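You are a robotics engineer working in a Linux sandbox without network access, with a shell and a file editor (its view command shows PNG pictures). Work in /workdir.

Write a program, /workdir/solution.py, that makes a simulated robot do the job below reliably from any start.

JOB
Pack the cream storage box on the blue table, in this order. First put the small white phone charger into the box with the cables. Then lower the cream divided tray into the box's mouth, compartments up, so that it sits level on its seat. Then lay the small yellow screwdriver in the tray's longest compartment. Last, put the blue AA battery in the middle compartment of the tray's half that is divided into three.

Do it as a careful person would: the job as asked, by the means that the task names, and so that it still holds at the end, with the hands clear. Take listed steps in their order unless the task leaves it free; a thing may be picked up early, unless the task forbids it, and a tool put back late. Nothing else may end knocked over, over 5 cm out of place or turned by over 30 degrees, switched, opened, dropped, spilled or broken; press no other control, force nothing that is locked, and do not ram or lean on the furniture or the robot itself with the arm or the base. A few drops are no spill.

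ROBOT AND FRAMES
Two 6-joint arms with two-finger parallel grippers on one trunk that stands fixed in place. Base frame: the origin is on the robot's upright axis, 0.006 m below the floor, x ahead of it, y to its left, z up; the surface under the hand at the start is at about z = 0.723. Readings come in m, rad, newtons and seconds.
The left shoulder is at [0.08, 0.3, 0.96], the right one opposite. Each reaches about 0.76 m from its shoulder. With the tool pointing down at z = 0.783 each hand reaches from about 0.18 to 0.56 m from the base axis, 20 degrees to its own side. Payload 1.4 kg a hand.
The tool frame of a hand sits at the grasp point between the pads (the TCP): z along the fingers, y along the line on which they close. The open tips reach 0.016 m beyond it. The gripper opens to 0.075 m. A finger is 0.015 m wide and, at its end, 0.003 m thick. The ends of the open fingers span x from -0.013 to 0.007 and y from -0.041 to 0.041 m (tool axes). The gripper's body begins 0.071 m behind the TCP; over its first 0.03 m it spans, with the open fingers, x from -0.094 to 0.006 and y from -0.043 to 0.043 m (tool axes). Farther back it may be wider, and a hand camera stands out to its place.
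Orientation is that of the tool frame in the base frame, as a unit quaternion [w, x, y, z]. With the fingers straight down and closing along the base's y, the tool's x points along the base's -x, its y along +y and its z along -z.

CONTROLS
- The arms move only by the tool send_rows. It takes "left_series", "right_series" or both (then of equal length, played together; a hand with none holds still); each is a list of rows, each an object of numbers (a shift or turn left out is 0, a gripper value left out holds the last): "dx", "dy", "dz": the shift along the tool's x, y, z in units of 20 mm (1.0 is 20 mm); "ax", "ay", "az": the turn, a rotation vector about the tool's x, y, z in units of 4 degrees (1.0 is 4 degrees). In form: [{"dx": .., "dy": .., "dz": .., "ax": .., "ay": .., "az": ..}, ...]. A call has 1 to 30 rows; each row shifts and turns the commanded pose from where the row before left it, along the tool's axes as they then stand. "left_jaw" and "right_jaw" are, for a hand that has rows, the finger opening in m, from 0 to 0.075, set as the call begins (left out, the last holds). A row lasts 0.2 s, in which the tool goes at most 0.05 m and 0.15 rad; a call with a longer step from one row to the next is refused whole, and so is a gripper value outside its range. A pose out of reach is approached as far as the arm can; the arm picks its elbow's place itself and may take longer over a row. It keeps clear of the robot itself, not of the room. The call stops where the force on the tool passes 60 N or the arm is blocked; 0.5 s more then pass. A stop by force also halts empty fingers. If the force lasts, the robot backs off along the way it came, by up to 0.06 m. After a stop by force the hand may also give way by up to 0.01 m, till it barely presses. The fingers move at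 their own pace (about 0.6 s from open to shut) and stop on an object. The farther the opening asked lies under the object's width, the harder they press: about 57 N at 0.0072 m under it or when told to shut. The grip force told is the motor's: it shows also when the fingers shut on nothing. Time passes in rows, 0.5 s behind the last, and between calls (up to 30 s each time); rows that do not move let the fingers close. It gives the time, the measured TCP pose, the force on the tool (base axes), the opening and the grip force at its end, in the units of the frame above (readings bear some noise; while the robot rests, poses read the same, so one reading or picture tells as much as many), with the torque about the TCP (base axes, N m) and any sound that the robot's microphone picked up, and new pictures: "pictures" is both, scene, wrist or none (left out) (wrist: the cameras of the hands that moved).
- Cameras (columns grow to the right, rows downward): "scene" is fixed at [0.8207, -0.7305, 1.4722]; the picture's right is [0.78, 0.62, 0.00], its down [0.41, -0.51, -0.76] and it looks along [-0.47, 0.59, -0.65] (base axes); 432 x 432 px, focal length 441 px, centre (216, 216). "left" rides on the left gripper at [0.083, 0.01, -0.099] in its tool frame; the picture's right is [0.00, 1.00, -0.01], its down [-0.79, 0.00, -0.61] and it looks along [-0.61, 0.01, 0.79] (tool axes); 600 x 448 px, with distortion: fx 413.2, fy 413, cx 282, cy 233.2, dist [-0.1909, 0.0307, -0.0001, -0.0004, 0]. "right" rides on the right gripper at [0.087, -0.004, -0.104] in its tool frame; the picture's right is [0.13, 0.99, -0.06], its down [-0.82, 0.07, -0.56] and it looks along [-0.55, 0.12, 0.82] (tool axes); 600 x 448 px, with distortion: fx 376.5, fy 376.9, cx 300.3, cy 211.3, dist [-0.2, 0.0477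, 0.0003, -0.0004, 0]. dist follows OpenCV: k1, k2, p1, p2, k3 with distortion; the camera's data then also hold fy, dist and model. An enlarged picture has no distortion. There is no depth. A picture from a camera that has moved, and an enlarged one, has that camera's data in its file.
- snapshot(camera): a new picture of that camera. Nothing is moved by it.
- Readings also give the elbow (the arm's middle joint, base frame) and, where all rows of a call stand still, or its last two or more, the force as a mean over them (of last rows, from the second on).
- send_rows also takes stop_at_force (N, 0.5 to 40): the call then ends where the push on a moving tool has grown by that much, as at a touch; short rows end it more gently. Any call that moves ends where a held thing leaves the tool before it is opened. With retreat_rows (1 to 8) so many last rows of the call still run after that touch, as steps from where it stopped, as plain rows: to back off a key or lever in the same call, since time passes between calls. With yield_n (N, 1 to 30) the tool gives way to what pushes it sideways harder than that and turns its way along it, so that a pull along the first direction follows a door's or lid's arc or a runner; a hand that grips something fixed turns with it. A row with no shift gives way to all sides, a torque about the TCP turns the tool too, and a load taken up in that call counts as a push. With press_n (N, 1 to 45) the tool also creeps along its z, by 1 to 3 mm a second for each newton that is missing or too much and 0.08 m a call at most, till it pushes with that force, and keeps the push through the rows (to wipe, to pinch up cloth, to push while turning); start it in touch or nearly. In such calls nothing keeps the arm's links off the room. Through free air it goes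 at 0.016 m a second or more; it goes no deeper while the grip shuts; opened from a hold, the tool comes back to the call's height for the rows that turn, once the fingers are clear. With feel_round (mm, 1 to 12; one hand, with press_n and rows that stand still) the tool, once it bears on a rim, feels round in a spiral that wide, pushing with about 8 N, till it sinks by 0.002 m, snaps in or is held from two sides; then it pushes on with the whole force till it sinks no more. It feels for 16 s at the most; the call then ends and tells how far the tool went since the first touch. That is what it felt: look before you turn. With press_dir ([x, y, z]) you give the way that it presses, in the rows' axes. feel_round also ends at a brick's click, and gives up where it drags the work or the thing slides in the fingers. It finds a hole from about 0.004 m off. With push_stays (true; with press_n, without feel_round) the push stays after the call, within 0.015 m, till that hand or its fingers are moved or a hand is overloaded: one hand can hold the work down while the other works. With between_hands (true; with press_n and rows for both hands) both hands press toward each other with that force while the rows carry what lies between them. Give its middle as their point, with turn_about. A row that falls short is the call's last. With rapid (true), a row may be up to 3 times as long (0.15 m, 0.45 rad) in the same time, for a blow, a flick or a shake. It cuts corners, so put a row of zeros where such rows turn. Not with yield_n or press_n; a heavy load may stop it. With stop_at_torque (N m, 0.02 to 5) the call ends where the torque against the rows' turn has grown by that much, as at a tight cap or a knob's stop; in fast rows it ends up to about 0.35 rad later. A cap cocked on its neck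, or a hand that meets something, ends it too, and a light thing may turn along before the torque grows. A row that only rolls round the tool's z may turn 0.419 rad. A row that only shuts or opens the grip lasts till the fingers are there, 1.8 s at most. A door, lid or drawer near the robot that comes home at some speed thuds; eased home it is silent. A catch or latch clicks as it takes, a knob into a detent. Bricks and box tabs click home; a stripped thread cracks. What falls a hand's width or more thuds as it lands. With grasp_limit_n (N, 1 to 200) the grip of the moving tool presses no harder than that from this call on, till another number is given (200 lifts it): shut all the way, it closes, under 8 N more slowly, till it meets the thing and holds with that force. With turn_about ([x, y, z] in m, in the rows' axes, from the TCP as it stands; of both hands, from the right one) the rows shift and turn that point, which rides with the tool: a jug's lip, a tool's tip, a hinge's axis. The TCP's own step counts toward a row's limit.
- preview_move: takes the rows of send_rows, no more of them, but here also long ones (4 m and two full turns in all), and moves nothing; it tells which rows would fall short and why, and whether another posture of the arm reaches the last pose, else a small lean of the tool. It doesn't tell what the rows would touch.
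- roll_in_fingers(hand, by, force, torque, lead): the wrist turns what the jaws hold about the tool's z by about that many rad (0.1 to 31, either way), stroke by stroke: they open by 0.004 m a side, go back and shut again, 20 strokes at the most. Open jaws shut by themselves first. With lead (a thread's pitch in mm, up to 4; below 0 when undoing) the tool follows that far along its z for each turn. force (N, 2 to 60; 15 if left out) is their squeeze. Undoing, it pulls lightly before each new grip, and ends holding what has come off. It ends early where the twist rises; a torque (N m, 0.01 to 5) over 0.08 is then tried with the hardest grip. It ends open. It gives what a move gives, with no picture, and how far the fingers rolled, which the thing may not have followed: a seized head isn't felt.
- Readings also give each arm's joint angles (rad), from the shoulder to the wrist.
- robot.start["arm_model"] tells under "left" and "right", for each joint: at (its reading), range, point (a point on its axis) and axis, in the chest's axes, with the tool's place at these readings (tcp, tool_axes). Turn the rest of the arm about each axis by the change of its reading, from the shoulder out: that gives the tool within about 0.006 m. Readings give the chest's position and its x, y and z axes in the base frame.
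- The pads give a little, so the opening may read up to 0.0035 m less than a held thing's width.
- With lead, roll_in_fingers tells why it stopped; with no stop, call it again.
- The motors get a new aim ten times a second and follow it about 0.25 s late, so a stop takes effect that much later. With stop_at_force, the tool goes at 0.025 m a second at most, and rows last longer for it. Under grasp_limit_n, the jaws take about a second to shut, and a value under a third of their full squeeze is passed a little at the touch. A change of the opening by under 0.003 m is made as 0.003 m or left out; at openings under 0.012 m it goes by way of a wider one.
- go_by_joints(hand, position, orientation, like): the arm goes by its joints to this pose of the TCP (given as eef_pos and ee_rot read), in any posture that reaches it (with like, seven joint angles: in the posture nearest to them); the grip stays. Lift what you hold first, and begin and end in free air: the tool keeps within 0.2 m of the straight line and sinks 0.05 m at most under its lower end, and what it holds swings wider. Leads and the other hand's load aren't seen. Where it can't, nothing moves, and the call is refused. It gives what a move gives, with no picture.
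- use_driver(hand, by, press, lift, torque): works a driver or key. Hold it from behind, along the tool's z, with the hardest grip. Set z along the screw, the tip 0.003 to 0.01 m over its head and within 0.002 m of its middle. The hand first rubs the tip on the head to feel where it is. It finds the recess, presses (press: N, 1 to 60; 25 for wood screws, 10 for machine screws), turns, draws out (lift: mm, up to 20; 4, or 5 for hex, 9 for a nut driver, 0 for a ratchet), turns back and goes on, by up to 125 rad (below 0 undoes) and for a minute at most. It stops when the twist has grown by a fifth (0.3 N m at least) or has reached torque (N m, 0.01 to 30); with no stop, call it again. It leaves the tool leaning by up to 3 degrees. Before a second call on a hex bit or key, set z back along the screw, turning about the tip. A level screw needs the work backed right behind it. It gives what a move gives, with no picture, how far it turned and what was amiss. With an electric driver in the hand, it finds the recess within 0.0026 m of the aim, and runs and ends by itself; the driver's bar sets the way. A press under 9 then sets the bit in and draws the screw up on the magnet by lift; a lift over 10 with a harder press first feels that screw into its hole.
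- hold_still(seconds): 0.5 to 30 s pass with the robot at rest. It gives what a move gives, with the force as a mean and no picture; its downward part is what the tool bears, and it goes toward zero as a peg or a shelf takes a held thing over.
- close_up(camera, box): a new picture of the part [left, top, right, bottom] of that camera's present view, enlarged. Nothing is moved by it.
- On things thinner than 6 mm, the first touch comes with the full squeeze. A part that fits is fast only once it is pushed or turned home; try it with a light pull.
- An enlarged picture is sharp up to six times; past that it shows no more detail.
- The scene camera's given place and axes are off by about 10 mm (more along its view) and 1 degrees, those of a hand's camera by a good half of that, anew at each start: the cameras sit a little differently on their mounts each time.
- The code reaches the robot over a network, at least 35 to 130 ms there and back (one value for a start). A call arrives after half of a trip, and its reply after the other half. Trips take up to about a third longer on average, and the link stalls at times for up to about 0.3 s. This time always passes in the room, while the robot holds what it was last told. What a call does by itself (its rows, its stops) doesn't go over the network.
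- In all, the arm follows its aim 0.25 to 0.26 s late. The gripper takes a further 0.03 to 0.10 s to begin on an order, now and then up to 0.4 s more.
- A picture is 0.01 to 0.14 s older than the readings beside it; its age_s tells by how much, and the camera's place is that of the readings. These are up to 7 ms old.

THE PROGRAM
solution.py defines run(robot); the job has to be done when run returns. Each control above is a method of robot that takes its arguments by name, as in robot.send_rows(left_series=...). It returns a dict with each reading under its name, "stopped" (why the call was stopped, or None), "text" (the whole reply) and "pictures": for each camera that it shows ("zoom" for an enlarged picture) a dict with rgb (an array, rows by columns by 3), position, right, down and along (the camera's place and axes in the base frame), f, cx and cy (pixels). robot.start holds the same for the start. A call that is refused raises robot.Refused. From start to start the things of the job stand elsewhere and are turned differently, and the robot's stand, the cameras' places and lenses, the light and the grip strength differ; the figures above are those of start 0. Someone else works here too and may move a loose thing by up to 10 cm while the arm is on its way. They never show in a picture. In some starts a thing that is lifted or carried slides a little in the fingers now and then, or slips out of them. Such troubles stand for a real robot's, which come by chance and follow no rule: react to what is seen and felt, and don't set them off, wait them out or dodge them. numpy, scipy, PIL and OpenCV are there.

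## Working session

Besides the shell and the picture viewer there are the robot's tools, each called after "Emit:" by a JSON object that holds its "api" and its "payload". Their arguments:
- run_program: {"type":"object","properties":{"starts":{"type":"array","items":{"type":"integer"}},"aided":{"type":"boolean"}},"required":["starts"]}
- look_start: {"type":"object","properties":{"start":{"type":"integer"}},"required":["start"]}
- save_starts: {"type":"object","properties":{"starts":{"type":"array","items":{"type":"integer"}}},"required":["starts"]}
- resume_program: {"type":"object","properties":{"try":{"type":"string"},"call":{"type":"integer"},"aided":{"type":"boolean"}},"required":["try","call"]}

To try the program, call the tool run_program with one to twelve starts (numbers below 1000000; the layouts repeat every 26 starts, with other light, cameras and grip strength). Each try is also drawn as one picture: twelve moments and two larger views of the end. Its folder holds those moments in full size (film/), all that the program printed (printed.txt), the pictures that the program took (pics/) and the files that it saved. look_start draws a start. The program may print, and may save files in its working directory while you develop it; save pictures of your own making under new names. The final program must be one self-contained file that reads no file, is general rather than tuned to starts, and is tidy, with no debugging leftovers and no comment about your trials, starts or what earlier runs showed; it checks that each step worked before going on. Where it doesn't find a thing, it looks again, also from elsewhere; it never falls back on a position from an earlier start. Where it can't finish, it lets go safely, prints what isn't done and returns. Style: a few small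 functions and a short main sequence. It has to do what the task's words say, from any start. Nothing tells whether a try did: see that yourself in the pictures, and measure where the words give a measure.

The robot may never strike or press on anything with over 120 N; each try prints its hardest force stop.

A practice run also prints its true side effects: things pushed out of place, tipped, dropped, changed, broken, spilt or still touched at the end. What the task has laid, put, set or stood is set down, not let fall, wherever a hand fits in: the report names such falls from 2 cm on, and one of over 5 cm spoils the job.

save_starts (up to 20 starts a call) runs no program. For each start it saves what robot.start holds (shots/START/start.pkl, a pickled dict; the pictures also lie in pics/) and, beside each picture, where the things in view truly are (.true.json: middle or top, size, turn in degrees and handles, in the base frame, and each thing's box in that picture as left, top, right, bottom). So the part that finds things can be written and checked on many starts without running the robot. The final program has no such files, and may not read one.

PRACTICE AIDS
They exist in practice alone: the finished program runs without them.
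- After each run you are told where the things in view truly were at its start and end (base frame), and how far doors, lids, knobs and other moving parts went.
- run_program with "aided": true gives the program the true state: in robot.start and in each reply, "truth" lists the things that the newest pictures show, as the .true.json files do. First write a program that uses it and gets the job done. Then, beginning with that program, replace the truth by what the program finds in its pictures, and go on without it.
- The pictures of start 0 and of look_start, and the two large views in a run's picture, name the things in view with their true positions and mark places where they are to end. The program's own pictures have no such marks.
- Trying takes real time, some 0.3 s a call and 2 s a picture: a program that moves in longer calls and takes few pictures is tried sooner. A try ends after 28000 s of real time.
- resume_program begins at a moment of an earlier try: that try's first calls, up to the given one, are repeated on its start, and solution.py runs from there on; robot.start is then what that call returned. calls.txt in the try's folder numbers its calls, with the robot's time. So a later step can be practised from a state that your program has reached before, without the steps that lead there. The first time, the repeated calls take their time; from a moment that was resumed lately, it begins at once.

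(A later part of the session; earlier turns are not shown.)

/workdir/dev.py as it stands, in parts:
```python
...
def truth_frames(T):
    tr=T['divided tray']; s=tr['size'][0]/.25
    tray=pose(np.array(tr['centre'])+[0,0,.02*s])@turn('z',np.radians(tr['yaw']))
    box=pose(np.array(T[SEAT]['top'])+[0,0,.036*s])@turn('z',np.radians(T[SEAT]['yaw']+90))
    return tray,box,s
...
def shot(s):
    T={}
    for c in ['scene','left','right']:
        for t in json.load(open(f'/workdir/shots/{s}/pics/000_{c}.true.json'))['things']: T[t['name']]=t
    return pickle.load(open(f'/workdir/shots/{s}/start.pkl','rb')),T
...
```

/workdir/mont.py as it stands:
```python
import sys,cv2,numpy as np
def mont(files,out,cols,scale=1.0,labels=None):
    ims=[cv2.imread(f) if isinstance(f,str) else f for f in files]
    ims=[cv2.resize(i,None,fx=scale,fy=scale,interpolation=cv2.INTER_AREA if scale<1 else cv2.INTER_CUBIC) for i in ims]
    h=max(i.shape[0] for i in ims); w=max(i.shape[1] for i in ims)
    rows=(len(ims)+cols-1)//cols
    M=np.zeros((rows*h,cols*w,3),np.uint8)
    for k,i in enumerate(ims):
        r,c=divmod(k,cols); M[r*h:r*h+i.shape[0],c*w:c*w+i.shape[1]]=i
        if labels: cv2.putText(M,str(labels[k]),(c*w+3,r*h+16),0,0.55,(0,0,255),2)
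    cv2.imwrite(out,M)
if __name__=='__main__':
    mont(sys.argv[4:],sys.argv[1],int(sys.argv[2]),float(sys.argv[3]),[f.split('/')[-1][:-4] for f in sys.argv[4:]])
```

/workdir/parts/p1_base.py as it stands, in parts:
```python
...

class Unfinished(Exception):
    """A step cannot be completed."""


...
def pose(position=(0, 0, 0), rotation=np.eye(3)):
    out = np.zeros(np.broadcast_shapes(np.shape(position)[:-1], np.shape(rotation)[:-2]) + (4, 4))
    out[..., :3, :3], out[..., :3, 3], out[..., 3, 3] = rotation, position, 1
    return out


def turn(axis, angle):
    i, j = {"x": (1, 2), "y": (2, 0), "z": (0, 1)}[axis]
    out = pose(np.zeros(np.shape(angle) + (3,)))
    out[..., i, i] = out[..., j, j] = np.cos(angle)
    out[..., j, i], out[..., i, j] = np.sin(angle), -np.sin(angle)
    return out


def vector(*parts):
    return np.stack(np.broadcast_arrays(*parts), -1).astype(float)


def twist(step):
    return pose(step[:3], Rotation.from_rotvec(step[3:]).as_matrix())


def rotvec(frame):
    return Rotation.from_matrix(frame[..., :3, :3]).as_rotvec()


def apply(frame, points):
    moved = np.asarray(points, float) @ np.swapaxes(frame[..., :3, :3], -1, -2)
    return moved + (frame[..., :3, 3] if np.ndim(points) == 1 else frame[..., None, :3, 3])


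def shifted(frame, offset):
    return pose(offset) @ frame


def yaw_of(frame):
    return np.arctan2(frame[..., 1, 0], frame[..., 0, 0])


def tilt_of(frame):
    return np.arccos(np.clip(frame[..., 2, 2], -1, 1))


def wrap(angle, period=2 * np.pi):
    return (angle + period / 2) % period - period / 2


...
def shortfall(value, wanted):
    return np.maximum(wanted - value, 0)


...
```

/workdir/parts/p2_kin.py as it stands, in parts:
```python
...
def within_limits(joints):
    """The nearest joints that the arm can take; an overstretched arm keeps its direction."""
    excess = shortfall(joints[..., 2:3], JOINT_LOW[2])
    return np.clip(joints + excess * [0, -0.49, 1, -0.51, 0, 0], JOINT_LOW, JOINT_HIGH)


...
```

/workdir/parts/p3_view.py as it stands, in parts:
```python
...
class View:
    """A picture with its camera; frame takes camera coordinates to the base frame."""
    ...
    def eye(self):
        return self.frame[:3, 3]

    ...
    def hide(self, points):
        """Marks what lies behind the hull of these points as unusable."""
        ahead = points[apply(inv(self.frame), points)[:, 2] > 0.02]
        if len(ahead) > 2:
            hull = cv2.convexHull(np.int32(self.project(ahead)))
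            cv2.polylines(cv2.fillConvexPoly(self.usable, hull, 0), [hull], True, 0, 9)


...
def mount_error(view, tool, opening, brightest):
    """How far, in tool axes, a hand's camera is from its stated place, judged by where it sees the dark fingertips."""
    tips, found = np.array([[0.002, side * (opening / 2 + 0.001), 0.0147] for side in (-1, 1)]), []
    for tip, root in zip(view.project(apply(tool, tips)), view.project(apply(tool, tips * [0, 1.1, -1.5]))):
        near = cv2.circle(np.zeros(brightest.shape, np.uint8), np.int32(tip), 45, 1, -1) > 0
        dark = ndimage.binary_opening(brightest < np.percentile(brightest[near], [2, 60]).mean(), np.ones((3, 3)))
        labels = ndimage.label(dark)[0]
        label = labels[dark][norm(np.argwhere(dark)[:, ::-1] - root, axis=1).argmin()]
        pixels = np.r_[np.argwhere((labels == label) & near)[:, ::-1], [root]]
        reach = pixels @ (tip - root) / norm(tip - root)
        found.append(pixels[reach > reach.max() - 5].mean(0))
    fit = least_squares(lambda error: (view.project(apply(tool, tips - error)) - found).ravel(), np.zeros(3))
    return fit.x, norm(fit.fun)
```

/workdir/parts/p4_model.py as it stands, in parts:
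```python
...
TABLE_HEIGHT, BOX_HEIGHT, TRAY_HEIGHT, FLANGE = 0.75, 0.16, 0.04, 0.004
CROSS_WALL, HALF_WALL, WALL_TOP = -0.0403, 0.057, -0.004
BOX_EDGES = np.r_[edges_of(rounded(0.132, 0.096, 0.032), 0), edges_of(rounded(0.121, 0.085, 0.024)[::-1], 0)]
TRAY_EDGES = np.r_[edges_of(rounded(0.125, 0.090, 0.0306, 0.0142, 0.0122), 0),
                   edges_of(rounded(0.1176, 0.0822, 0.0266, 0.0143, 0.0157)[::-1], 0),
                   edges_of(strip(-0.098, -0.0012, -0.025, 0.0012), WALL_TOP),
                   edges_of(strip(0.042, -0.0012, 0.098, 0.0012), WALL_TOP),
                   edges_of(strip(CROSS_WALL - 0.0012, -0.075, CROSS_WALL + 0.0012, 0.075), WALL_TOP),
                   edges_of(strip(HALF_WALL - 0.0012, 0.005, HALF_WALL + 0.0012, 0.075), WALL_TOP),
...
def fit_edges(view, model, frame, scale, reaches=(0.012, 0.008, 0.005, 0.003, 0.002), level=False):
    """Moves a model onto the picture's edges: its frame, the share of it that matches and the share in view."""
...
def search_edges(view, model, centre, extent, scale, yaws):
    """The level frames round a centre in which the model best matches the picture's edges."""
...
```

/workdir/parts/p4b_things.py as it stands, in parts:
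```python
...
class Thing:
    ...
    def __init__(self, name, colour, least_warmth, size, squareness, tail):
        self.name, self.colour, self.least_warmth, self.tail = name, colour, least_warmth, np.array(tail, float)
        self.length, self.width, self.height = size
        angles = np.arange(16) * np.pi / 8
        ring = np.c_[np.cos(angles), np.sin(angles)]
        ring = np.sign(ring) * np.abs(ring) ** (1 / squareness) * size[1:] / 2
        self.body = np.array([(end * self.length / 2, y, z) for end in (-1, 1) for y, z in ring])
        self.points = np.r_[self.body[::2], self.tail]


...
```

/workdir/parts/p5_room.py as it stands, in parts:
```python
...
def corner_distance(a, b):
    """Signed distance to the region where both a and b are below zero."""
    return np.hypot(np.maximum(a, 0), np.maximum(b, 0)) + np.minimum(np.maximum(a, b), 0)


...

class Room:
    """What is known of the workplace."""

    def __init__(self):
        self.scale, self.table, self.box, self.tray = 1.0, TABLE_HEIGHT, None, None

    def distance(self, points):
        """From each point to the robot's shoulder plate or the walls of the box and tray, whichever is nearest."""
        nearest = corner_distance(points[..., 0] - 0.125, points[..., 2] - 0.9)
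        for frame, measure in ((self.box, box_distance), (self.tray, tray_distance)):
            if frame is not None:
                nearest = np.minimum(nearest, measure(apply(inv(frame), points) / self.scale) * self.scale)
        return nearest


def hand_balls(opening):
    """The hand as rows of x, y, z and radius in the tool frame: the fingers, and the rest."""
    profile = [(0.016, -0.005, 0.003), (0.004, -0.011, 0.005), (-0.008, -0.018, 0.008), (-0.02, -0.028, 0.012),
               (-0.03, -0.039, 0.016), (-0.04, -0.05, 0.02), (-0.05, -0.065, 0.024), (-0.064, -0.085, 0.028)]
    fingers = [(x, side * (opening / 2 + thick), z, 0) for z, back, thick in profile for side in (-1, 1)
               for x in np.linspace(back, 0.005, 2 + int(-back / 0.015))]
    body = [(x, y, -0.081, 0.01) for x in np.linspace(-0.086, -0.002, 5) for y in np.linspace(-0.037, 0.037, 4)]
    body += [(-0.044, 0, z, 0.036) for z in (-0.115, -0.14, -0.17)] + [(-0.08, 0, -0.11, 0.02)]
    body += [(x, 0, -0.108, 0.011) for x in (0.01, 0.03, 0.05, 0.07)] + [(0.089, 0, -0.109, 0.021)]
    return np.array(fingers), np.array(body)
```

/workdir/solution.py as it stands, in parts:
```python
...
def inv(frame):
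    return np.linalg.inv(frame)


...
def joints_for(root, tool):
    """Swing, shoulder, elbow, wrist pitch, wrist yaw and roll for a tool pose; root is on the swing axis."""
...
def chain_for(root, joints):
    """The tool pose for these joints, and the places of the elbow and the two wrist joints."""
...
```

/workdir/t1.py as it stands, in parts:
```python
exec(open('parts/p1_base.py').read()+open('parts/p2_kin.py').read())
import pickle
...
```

View /workdir/v/a.png

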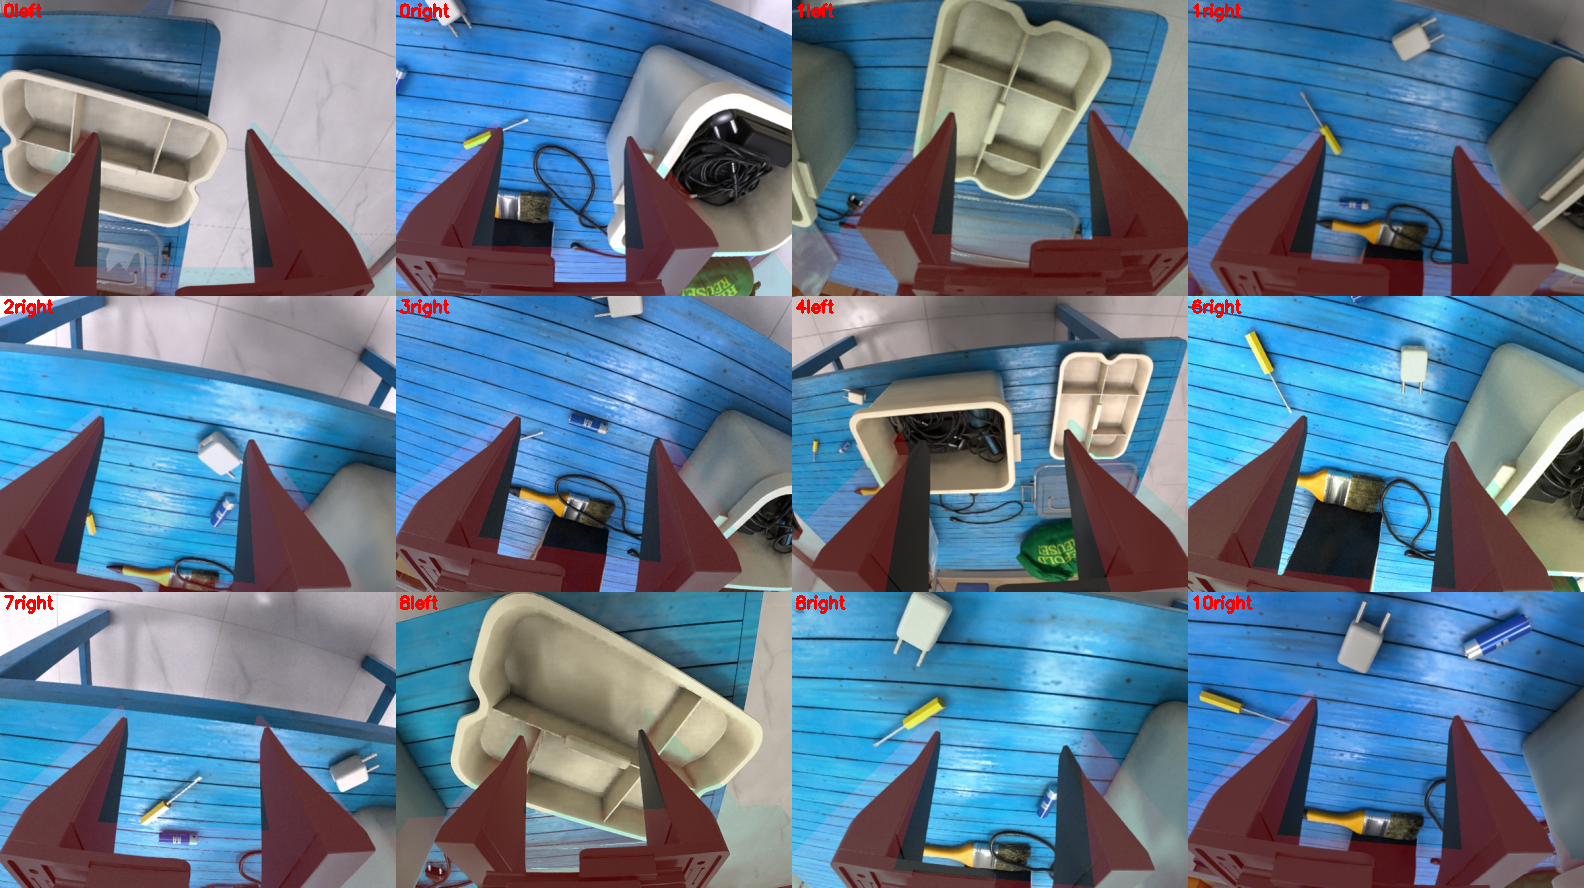

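```bash
cd /workdir && sed -i 's/\[0.002, side \* (opening \/ 2 + 0.001), 0.0147\]/[0.005, side * (opening \/ 2 + 0.0018), 0.0155]/' parts/p3_view.py && cat > t8.py <<'E'
from dev import *
def toolof(r,n): return pose(r[n+'_eef_pos'],Rotation.from_quat(np.roll(r[n+'_ee_rot'],-1)).as_matrix())
for st in (0,1,4,10):
    for n in ('left','right'):
      for f in (np.mean,np.max):
        E=[];B=[]
        for t,r in pickle.load(open(f'runs/004_start{st}/log.pkl','rb')):
            if t.startswith(n) or not B:
                v=View(r['pictures'][n]); B.append(cv2.GaussianBlur(v.rgb.max(-1),(0,0),.7)); e,res=mount_error(v,toolof(r,n),r[n+'_opening'],f(B,0)); E.append(np.r_[e*1000,res])
        E=np.array(E); m=np.median(E,0); print(st,n,f.__name__,m.round(1),norm((E-m)[:,:3],axis=1).round(1))
E
python t8.py
cat > t9.py <<'E'
from dev import *
def toolof(r,n): return pose(r[n+'_eef_pos'],Rotation.from_quat(np.roll(r[n+'_ee_rot'],-1)).as_matrix())
def mask(v,tool,o):
    f,b=hand_balls(o)
    for sd in (-1,1):
        p=f[f[:,1]*sd>0,:3]; v.hide(apply(tool,np.r_[p,p*[1,0,1]+[0,sd*o/2,0]]))
    v.hide(apply(tool,[(x,y,z) for x in (-.094,0) for y in np.linspace(-.09,.09,7) for z in (-.066,-.1)]))
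for st in (0,1,4,10):
    tray,box,s=truth_frames(shot(st)[1])
    for t,r in pickle.load(open(f'runs/004_start{st}/log.pkl','rb')):
        if t in('left_s0','left_s1','right_s0','right_s1','right_b0','left_b0'):
            n=t.split('_')[0]; v=View(r['pictures'][n]); mask(v,toolof(r,n),r[n+'_opening'])
            M,h,c,F,per=(TRAY_EDGES,.79,[.5,.3],tray,360) if t.startswith('left_s') else (BOX_EDGES,.91,[.5,-.05],box,180)
            t0=time.time()
            G=sorted([g for sc in np.arange(.91,1.1,.02) if v.eye[2]>h*sc+.1 for g in search_edges(v,M,np.r_[c,h*sc],.22,sc,np.radians(np.arange(0,per,6)))],key=lambda g:-g[0])[:10]
            t1=time.time()
            R=[(fit_edges(v,M,g[1],g[2]),g) for g in G]
            i=int(np.argmax([a[0][1]*a[0][2]**.3 for a in R])); (f,q,seen),g=R[i]
            print(st,t,i,f's {s:.2f}/{g[2]:.2f} q {q:.2f} seen {seen:.2f}',(f-F)[:3,3].round(3),np.degrees([wrap(yaw_of(f)-yaw_of(F),np.radians(per)),tilt_of(f)]).round(1),f'{t1-t0:.1f}s {time.time()-t1:.1f}s')
E
python t9.py
```

```text
0 left mean [-3.8 -4.1 -0.2  3.4] [5.6 0.3 0.2 0.1 0.2 0.3 0.4 0.3 0.2 0.3 0.3 0.4 0.4]
0 left max [-3.8 -4.1 -0.2  3.2] [5.6 0.4 0.3 0.2 0.2 0.3 0.3 0.2 0.2 0.2 0.3 0.3 0.4]
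0 right mean [-1.5  3.5 -4.6  0.5] [0.5 0.5 0.2 0.2 0.2 0.1 0.2 0.2 0.4 0.2]
0 right max [-1.5  3.5 -4.7  0.6] [0.6 0.2 0.2 0.3 0.2 0.2 0.2 0.2 0.4 0.3]
1 left mean [  8.2  -3.1 -10.8   0.6] [0.2 0.4 0.2 0.4 0.3 0.3 0.6 0.2 0.1 0.3 0.1 0.4 0.1]
1 left max [  8.   -3.  -10.6   0.9] [0.2 0.5 0.3 0.4 0.4 0.3 0.5 0.3 0.2 0.3 0.2 0.4 0.1]
1 right mean [  6.9   0.4 -12.1   0.5] [28.3  0.2  0.2  0.1  0.6  0.4  0.1  0.3  0.4  0.2]
1 right max [  6.8   0.5 -12.1   0.6] [28.3  0.1  0.2  0.1  0.4  0.3  0.2  0.4  0.4  0.1]
4 left mean [-2.3 -2.7  4.   0.4] [18.   0.3  0.3  0.2  0.3  0.3  0.4  0.4  0.4  0.6  0.1  0.3  0.2]
4 left max [-2.4 -2.7  4.2  0.2] [17.8  0.2  0.3  0.2  0.2  0.3  0.4  0.4  0.4  0.6  0.1  0.2  0.1]
4 right mean [0.7 3.4 1.6 0.8] [0.2 0.2 0.6 0.3 0.2 0.4 0.2 0.1 0.  0.2]
4 right max [0.7 3.4 1.6 0.8] [0.3 0.1 0.5 0.3 0.3 0.5 0.2 0.2 0.1 0.2]
10 left mean [ 1.4  4.9 -5.8  1.9] [0.1 0.4 0.2 0.3 0.2 0.  0.3 0.1 0.1 0.2 0.4 0.2 0.2]
10 left max [ 1.4  4.9 -5.8  2. ] [0.1 0.6 0.3 0.3 0.2 0.1 0.3 0.2 0.2 0.2 0.2 0.1 0.2]
10 right mean [4.9 2.7 7.7 0.5] [0.8 0.2 0.1 0.3 0.2 0.2 0.4 0.4 0.2 0.1]
10 right max [4.9 2.8 7.7 0.5] [0.7 0.1 0.1 0.3 0.3 0.2 0.4 0.3 0.3 0.1]
0 left_s0 2 s 0.96/0.95 q 0.95 seen 0.92 [-0.009  0.01  -0.004] [1.2 0.7] 0.9s 0.1s
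0 right_s0 0 s 0.96/0.93 q 1.00 seen 0.73 [-0.022 -0.003 -0.013] [1.6 3.5] 0.4s 0.1s
0 left_s1 6 s 0.96/0.97 q 0.95 seen 0.72 [-0.003  0.004 -0.011] [1.1 0.5] 0.8s 0.1s
0 right_s1 0 s 0.96/0.93 q 0.94 seen 0.72 [-0.017 -0.009 -0.011] [1.6 3.4] 0.4s 0.1s
0 left_b0 1 s 0.96/0.91 q 1.00 seen 0.16 [-0.005  0.011  0.011] [0.4 1.5] 0.3s 0.1s
0 right_b0 2 s 0.96/0.95 q 0.93 seen 0.56 [-0.002 -0.013 -0.01 ] [1.3 3.4] 0.4s 0.1s
1 left_s0 1 s 0.94/0.95 q 0.86 seen 0.86 [ 0.011  0.025 -0.012] [-1.9  4.4] 0.8s 0.1s
1 right_s0 0 s 0.94/0.91 q 0.99 seen 0.32 [-0.013 -0.03   0.013] [-4.4  2.8] 0.4s 0.1s
1 left_s1 4 s 0.94/0.95 q 0.96 seen 0.46 [ 0.023  0.022 -0.009] [-1.6  4.6] 0.8s 0.1s
1 right_s1 3 s 0.94/0.93 q 0.99 seen 0.38 [ 0.002 -0.007  0.008] [-2.6  3.2] 0.4s 0.1s
1 left_b0 4 s 0.94/0.95 q 0.93 seen 0.43 [ 0.019 -0.018 -0.001] [1.4 6.6] 0.4s 0.1s
1 right_b0 1 s 0.94/0.93 q 0.89 seen 0.53 [-0.001 -0.004 -0.011] [-2.4  3.4] 0.4s 0.1s
4 left_s0 5 s 0.93/0.91 q 0.94 seen 1.00 [-0.022 -0.012  0.008] [-2.4  2.6] 0.8s 0.1s
4 right_s0 3 s 0.93/0.91 q 0.99 seen 0.21 [-0.045 -0.068  0.018] [86.3  3.7] 0.4s 0.1s
4 left_s1 4 s 0.93/0.91 q 0.98 seen 0.36 [-0.019  0.     0.009] [-2.6  2.4] 0.8s 0.1s
4 right_s1 2 s 0.93/0.91 q 0.97 seen 0.23 [-0.034 -0.053  0.021] [86.   2.6] 0.4s 0.1s
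4 left_b0 0 s 0.93/0.93 q 0.94 seen 0.55 [-0.     0.014 -0.002] [-3.3  2.1] 0.4s 0.1s
4 right_b0 3 s 0.93/0.93 q 0.84 seen 0.57 [-0.    -0.001  0.003] [-3.4  0.5] 0.4s 0.1s
10 left_s0 1 s 1.03/1.05 q 0.90 seen 0.82 [ 0.015 -0.009 -0.007] [-2.4  2.9] 0.8s 0.1s
10 right_s0 0 s 1.03/0.93 q 0.98 seen 0.17 [-0.015 -0.037  0.021] [-2.8  1.7] 0.4s 0.1s
10 left_s1 8 s 1.03/1.07 q 0.96 seen 0.65 [ 0.022 -0.008 -0.015] [-2.7  2.8] 0.8s 0.1s
10 right_s1 0 s 1.03/0.93 q 0.99 seen 0.24 [-0.008 -0.029  0.023] [-0.8  1.2] 0.4s 0.1s
10 left_b0 0 s 1.03/0.99 q 1.00 seen 0.32 [-0.006  0.002  0.022] [-2.4  3.1] 0.4s 0.1s
10 right_b0 0 s 1.03/0.97 q 0.90 seen 0.30 [-0.032  0.033  0.018] [89.9  1. ] 0.4s 0.1s
```

```bash
cd /workdir
python - <<'E'
s=open('parts/p1_base.py').read()
s=s.replace('''class Unfinished(Exception):
    """A step cannot be completed."""''','''class Setback(Exception):
    """A step has not gone as planned."""''')
s=s.replace('''def apply(frame, points):''','''def steps_between(poses):
    """Shift and rotation vector from each pose to the next, in its own axes."""
    steps = inv(poses[:-1]) @ poses[1:]
    return np.c_[steps[:, :3, 3], rotvec(steps)]


def line(start, end):
    step = steps_between(np.array([start, end]))[0]
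    return np.array([start @ twist(share * step) for share in np.linspace(0.1, 1, 10)])


def apart(first, second):
    """Distance and angle between two poses."""
    return norm(steps_between(np.array([first, second])).reshape(2, 3), axis=1)


def apply(frame, points):''')
s=s.replace('''def yaw_of(frame):''','''def raised(frame, height):
    return shifted(frame, vector(0, 0, height))


def yaw_of(frame):''')
s=s.replace('''def wrap(angle''','''def levelled(frame):
    return pose(frame[:3, 3]) @ turn("z", yaw_of(frame))


def wrap(angle''')
open('parts/p1_base.py','w').write(s)

s=open('parts/p5_room.py').read()
a=s.index('class Room')
s=s[:a]+'''class Room:
    """What is known of the workplace: its scale, the table's height, and where things were last seen."""

    def __init__(self):
        self.scale, self.table, self.box, self.tray, self.places = LARGEST, TABLE_HEIGHT * LARGEST, None, None, {}

    def distance(self, points):
        """From each point to the robot's shoulder plate or the walls of the box and tray, whichever is nearest."""
        if self.box is None:
            return points[..., 2] - self.table - BOX_HEIGHT * self.scale
        nearest = corner_distance(points[..., 0] - 0.125, points[..., 2] - 0.9)
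        for frame, measure in ((self.box, box_distance), (self.tray, tray_distance)):
            if frame is not None:
                nearest = np.minimum(nearest, measure(apply(inv(frame), points) / self.scale) * self.scale)
        return nearest


# Parts of the hand as balls: rows of x, y, z and radius in the tool frame.
NOTHING = np.zeros((0, 4))
HAND = np.array([(x, y, -0.081, 0.01) for x in np.linspace(-0.086, -0.002, 5) for y in np.linspace(-0.037, 0.037, 4)]
                + [(-0.044, 0, z, 0.036) for z in (-0.115, -0.14, -0.17)] + [(-0.08, 0, -0.11, 0.02)]
                + [(x, 0, -0.108, 0.011) for x in (0.01, 0.03, 0.05, 0.07)] + [(0.089, 0, -0.109, 0.021)])
ROUGH_HAND = np.array([(-0.01, 0, -0.02), (-0.06, 0, -0.07), (-0.044, 0, -0.13), (0.06, 0, -0.11)])
FINGER_RAIL = np.array([(x, y, z) for x in (-0.094, 0) for y in np.linspace(-0.09, 0.09, 7) for z in (-0.066, -0.1)])
FINGERTIP, LIMB_RADIUS = 0.016, 0.055


def fingers(opening):
    """The outlines of both fingers' outer faces."""
    z = np.r_[np.linspace(-0.064, FINGERTIP, 19), FINGERTIP, np.linspace(FINGERTIP, -0.064, 12)]
    x = np.r_[np.interp(z[:19], [-0.064, -0.04, -0.008, FINGERTIP], [-0.085, -0.05, -0.018, -0.005]), 0, [0.006] * 12]
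    y = opening / 2 + np.interp(z, [-0.064, -0.02, FINGERTIP], [0.028, 0.012, 0.003])
    return np.r_[vector(x, y, z, 0), vector(x, -y, z, 0)]
'''
open('parts/p5_room.py','w').write(s)

s=open('parts/p4_model.py').read()
s=s.replace("CROSS_WALL, HALF_WALL, WALL_TOP = -0.0403, 0.057, -0.004","CROSS_WALL, HALF_WALL, WALL_TOP, TRAY_FLOOR = -0.0403, 0.057, -0.004, -0.037\nSMALLEST, LARGEST = 0.9, 1.1")
open('parts/p4_model.py','w').write(s)

s=open('parts/p4b_things.py').read()
s=s.replace('''        self.points = np.r_[self.body[::2], self.tail]
''','''        spine = np.linspace(-0.5, 0.5, 6) * (self.length - 0.7 * self.height)
        self.balls = np.r_[vector(spine, 0, 0, self.height / 2), vector(*self.tail.T, 0.002)]
        self.points = np.r_[self.body[::2], self.tail]  #D
''')
open('parts/p4b_things.py','w').write(s)
E
cat > parts/p6_arm.py <<'E'


# ---------------------------------------------------------------- arms

WIDE_OPEN, HOVER = 0.075, 0.06


class Arm:
    """One arm. Its poses are where the tool truly is: the motors' reading turned by the bend that its camera shows."""

    def __init__(self, robot, name, room):
        self.robot, self.name, self.room = robot, name, room
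        self.root = np.r_[robot.start["arm_model"][name]["point"][0][:2], robot.start["chest position"][2]]
        self.bend, self.mount, self.load, self.other, self.bound_for = np.zeros(3), np.zeros(3), NOTHING, None, []
        self.backdrops = [View(robot.start["pictures"][name]).rgb.max(-1)]
        self.read(robot.start)
        self.command, self.jaw = self.reading, WIDE_OPEN

    def read(self, reply):
        rotation = Rotation.from_quat(np.roll(reply[self.name + "_ee_rot"], -1)).as_matrix()
        self.reading, self.opening = pose(reply[self.name + "_eef_pos"], rotation), reply[self.name + "_opening"]

    def swing(self, tool):
        return turn("z", joints_for(self.root, tool)[..., 0])

    def bent(self, tool, sense=1):
        swing = self.swing(tool)
        return pose(tool[..., :3, 3], (swing @ twist(np.r_[0, 0, 0, sense * self.bend]) @ inv(swing) @ tool)[..., :3, :3])

    @property
    def at(self):
        return self.bent(self.reading)

    @property
    def aim(self):
        return self.bent(self.command)

    def joints(self, tool):
        return joints_for(self.root, self.bent(tool, -1))

    def limbs(self, tool):
        """Centres of large balls that cover the forearm, the wrist and the hand."""
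        places = chain_for(self.root, within_limits(self.joints(tool)))[1]
        return np.concatenate([places, apply(tool, ROUGH_HAND)], -2)

    def crowding(self, tool, opening, load, margin, headroom):
        """A cost of having the fingers or their load within margin of anything, or within headroom of the table."""
        reached, places = chain_for(self.root, within_limits(self.joints(tool)))
        tool, fine = self.bent(reached), np.r_[fingers(opening), load]
        points = np.concatenate([apply(tool, np.r_[fine, HAND][:, :3]), places], -2)
        radii = np.r_[fine[:, 3], HAND[:, 3] + 0.006, [LIMB_RADIUS] * 3]
        others = self.other.limbs(np.array([self.other.at] + self.other.bound_for)).reshape(-1, 3)
        between = norm(self.limbs(tool)[..., None, :] - others, axis=-1).min(-1) - 2 * LIMB_RADIUS
        lacks = (shortfall(self.room.distance(points) - radii, margin), shortfall(between, 0.04),
                 shortfall(points[..., 2] - radii - self.room.table, headroom))
        return sum((lack ** 2).sum(-1) for lack in lacks) / 0.003 ** 2

    def follow(self, route, pace):
        """Goes along a chain of poses, as far as the joints allow, at most pace metres a row."""
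        joints = np.r_[[joints_for(self.root, self.command)], within_limits(self.joints(route))]
        steps = steps_between(chain_for(self.root, joints)[0])
        run = np.r_[0, np.cumsum(np.maximum(norm(steps[:, :3], axis=1), norm(steps[:, 3:], axis=1) / 3) + 1e-9)]
        share = np.linspace(0, 1, int(1.5 * run[-1] / pace) + 2)
        marks = share ** 2 * (3 - 2 * share) * run[-1]
        poses = chain_for(self.root, np.column_stack([np.interp(marks, run, angles) for angles in joints.T]))[0]
        for first in range(0, len(poses) - 1, 30):
            self.send(poses[first:first + 31])

    def send(self, poses):
        rows = [dict(zip(("dx", "dy", "dz", "ax", "ay", "az"), step.tolist()))
                for step in steps_between(poses) / np.repeat([0.02, np.radians(4)], 3)]
        reply = self.robot.send_rows(**{self.name + "_series": rows, self.name + "_jaw": self.jaw})
        self.read(reply)
        trouble = reply["stopped"] or ("out of reach" in reply["text"] and "out of reach")
        self.command = self.reading if trouble else poses[-1]
        note("move", self.name, len(rows), self.at, self.aim, self.opening, reply)  #D
        if len(self.load) and self.opening < 0.0005:
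            self.load = NOTHING
            raise Setback("it slipped out of the fingers")
        if trouble:
            raise Setback(f"the {self.name} arm was stopped: {trouble}")

    def move(self, target, pace=0.02):
        self.follow(line(self.aim, target), pace)

    def steer(self, target):
        """Moves so that the tool itself gets to the target, though it trails its command."""
        self.move(target @ inv(self.at) @ self.aim, 0.014)

    def travel(self, target):
        """Goes up, across and down, as high as it takes to pass everything."""
        joints = np.linspace(self.joints(self.aim), within_limits(self.joints(target)), 16)
        across = self.bent(chain_for(self.root, joints)[0])
        levels = np.arange(0.65, 1.25, 0.015)
        routes = raised(across, shortfall(across[:, 2, 3], levels[:, None]))
        route = routes[(self.crowding(routes, self.opening, self.load, 0.03, 0.05).max(1) + 30 * levels).argmin()]
        self.follow(np.r_[line(self.aim, route[0]), route, line(route[-1], target)], 0.035 if len(self.load) else 0.045)

    def lower(self, target, before, beyond):
        """Feels its way down from before above the target to beyond below it; tells whether it was held up."""
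        self.steer(raised(target, min(before, (self.at - target)[2, 3])))
        free = (self.at - self.aim)[2, 3]
        for _ in range(25):
            height = (self.at - target)[2, 3]
            if height < 0.002 - beyond:
                return False
            self.steer(raised(target, max(height - 0.006, -beyond)))
            lag = (self.at - self.aim)[2, 3]
            if lag > free + 0.005:
                return True
            free = min(lag, free + 0.001)
        raise Setback(f"the {self.name} hand does not get down")

    def set_jaw(self, opening):
        self.jaw = float(opening)
        self.send(np.array([self.command] * 5))

    def let_go(self):
        self.load = NOTHING
        self.set_jaw(max(self.opening + 0.011, 0.02))
        self.move(raised(self.at, HOVER))

    def look(self):
        """A picture from the hand's camera, with both arms and the load marked as unusable."""
        reply = self.robot.snapshot(camera=self.name)
        self.read(reply)
        view = View(reply["pictures"][self.name])
        if len(self.backdrops) < 4 and self.opening > WIDE_OPEN - 0.001:
            self.backdrops.append(view.rgb.max(-1))
            error, misfit = mount_error(view, self.reading, self.opening, cv2.blur(np.max(self.backdrops, 0), (3, 3)))
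            if misfit < 8 and norm(error) < 0.025:
                self.mount = error
        view.frame = self.at @ pose(self.mount) @ inv(self.reading) @ view.frame
        for outer in np.split(fingers(self.opening)[:, :3], 2):
            view.hide(apply(self.at, np.r_[outer, np.clip(outer, [-1, -self.opening / 2, -1], [1, self.opening / 2, 1])]))
        view.hide(apply(self.at, FINGER_RAIL))
        view.hide(apply(self.other.at, np.r_[fingers(self.other.opening), HAND[:24]][:, :3]))
        note("look", self.name, view, self.at, self.mount, self.bend, reply.get("truth"))  #D
        return view
E
python - <<'E'
import pickle
L=pickle.load(open('/workdir/runs/004_start0/log.pkl','rb'))
r=dict(L)['scene']; print(list(r.keys())); print(r['text'][:300])
print(L[1][1]['text'][-400:])
E
```

```text
['stopped', 'text', 'taken', 'truth', 'pictures']
taken
0.007, 0.001, 1.0, 0.003]
right_force: [0.7, 0.2, 1.3]
right_moment: [0.01, 0.01, 0.0]
right_opening: 0.0751
right_gripper_force: 0.0
right_joint angles: [-0.005, 0.466, 0.0, 1.63, 1.059, 1.564, -0.005]
right_elbow: [0.199, -0.3011, 1.196]
left joints allow a turn about the tool's z of: [2.094, -2.269]
chest position: [0.0, 0.0, 0.96]
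chest axes: [[1.0, 0.0, 0.0], [0.0, 1.0, 0.0], [0.0, 0.0, 1.0]]
```

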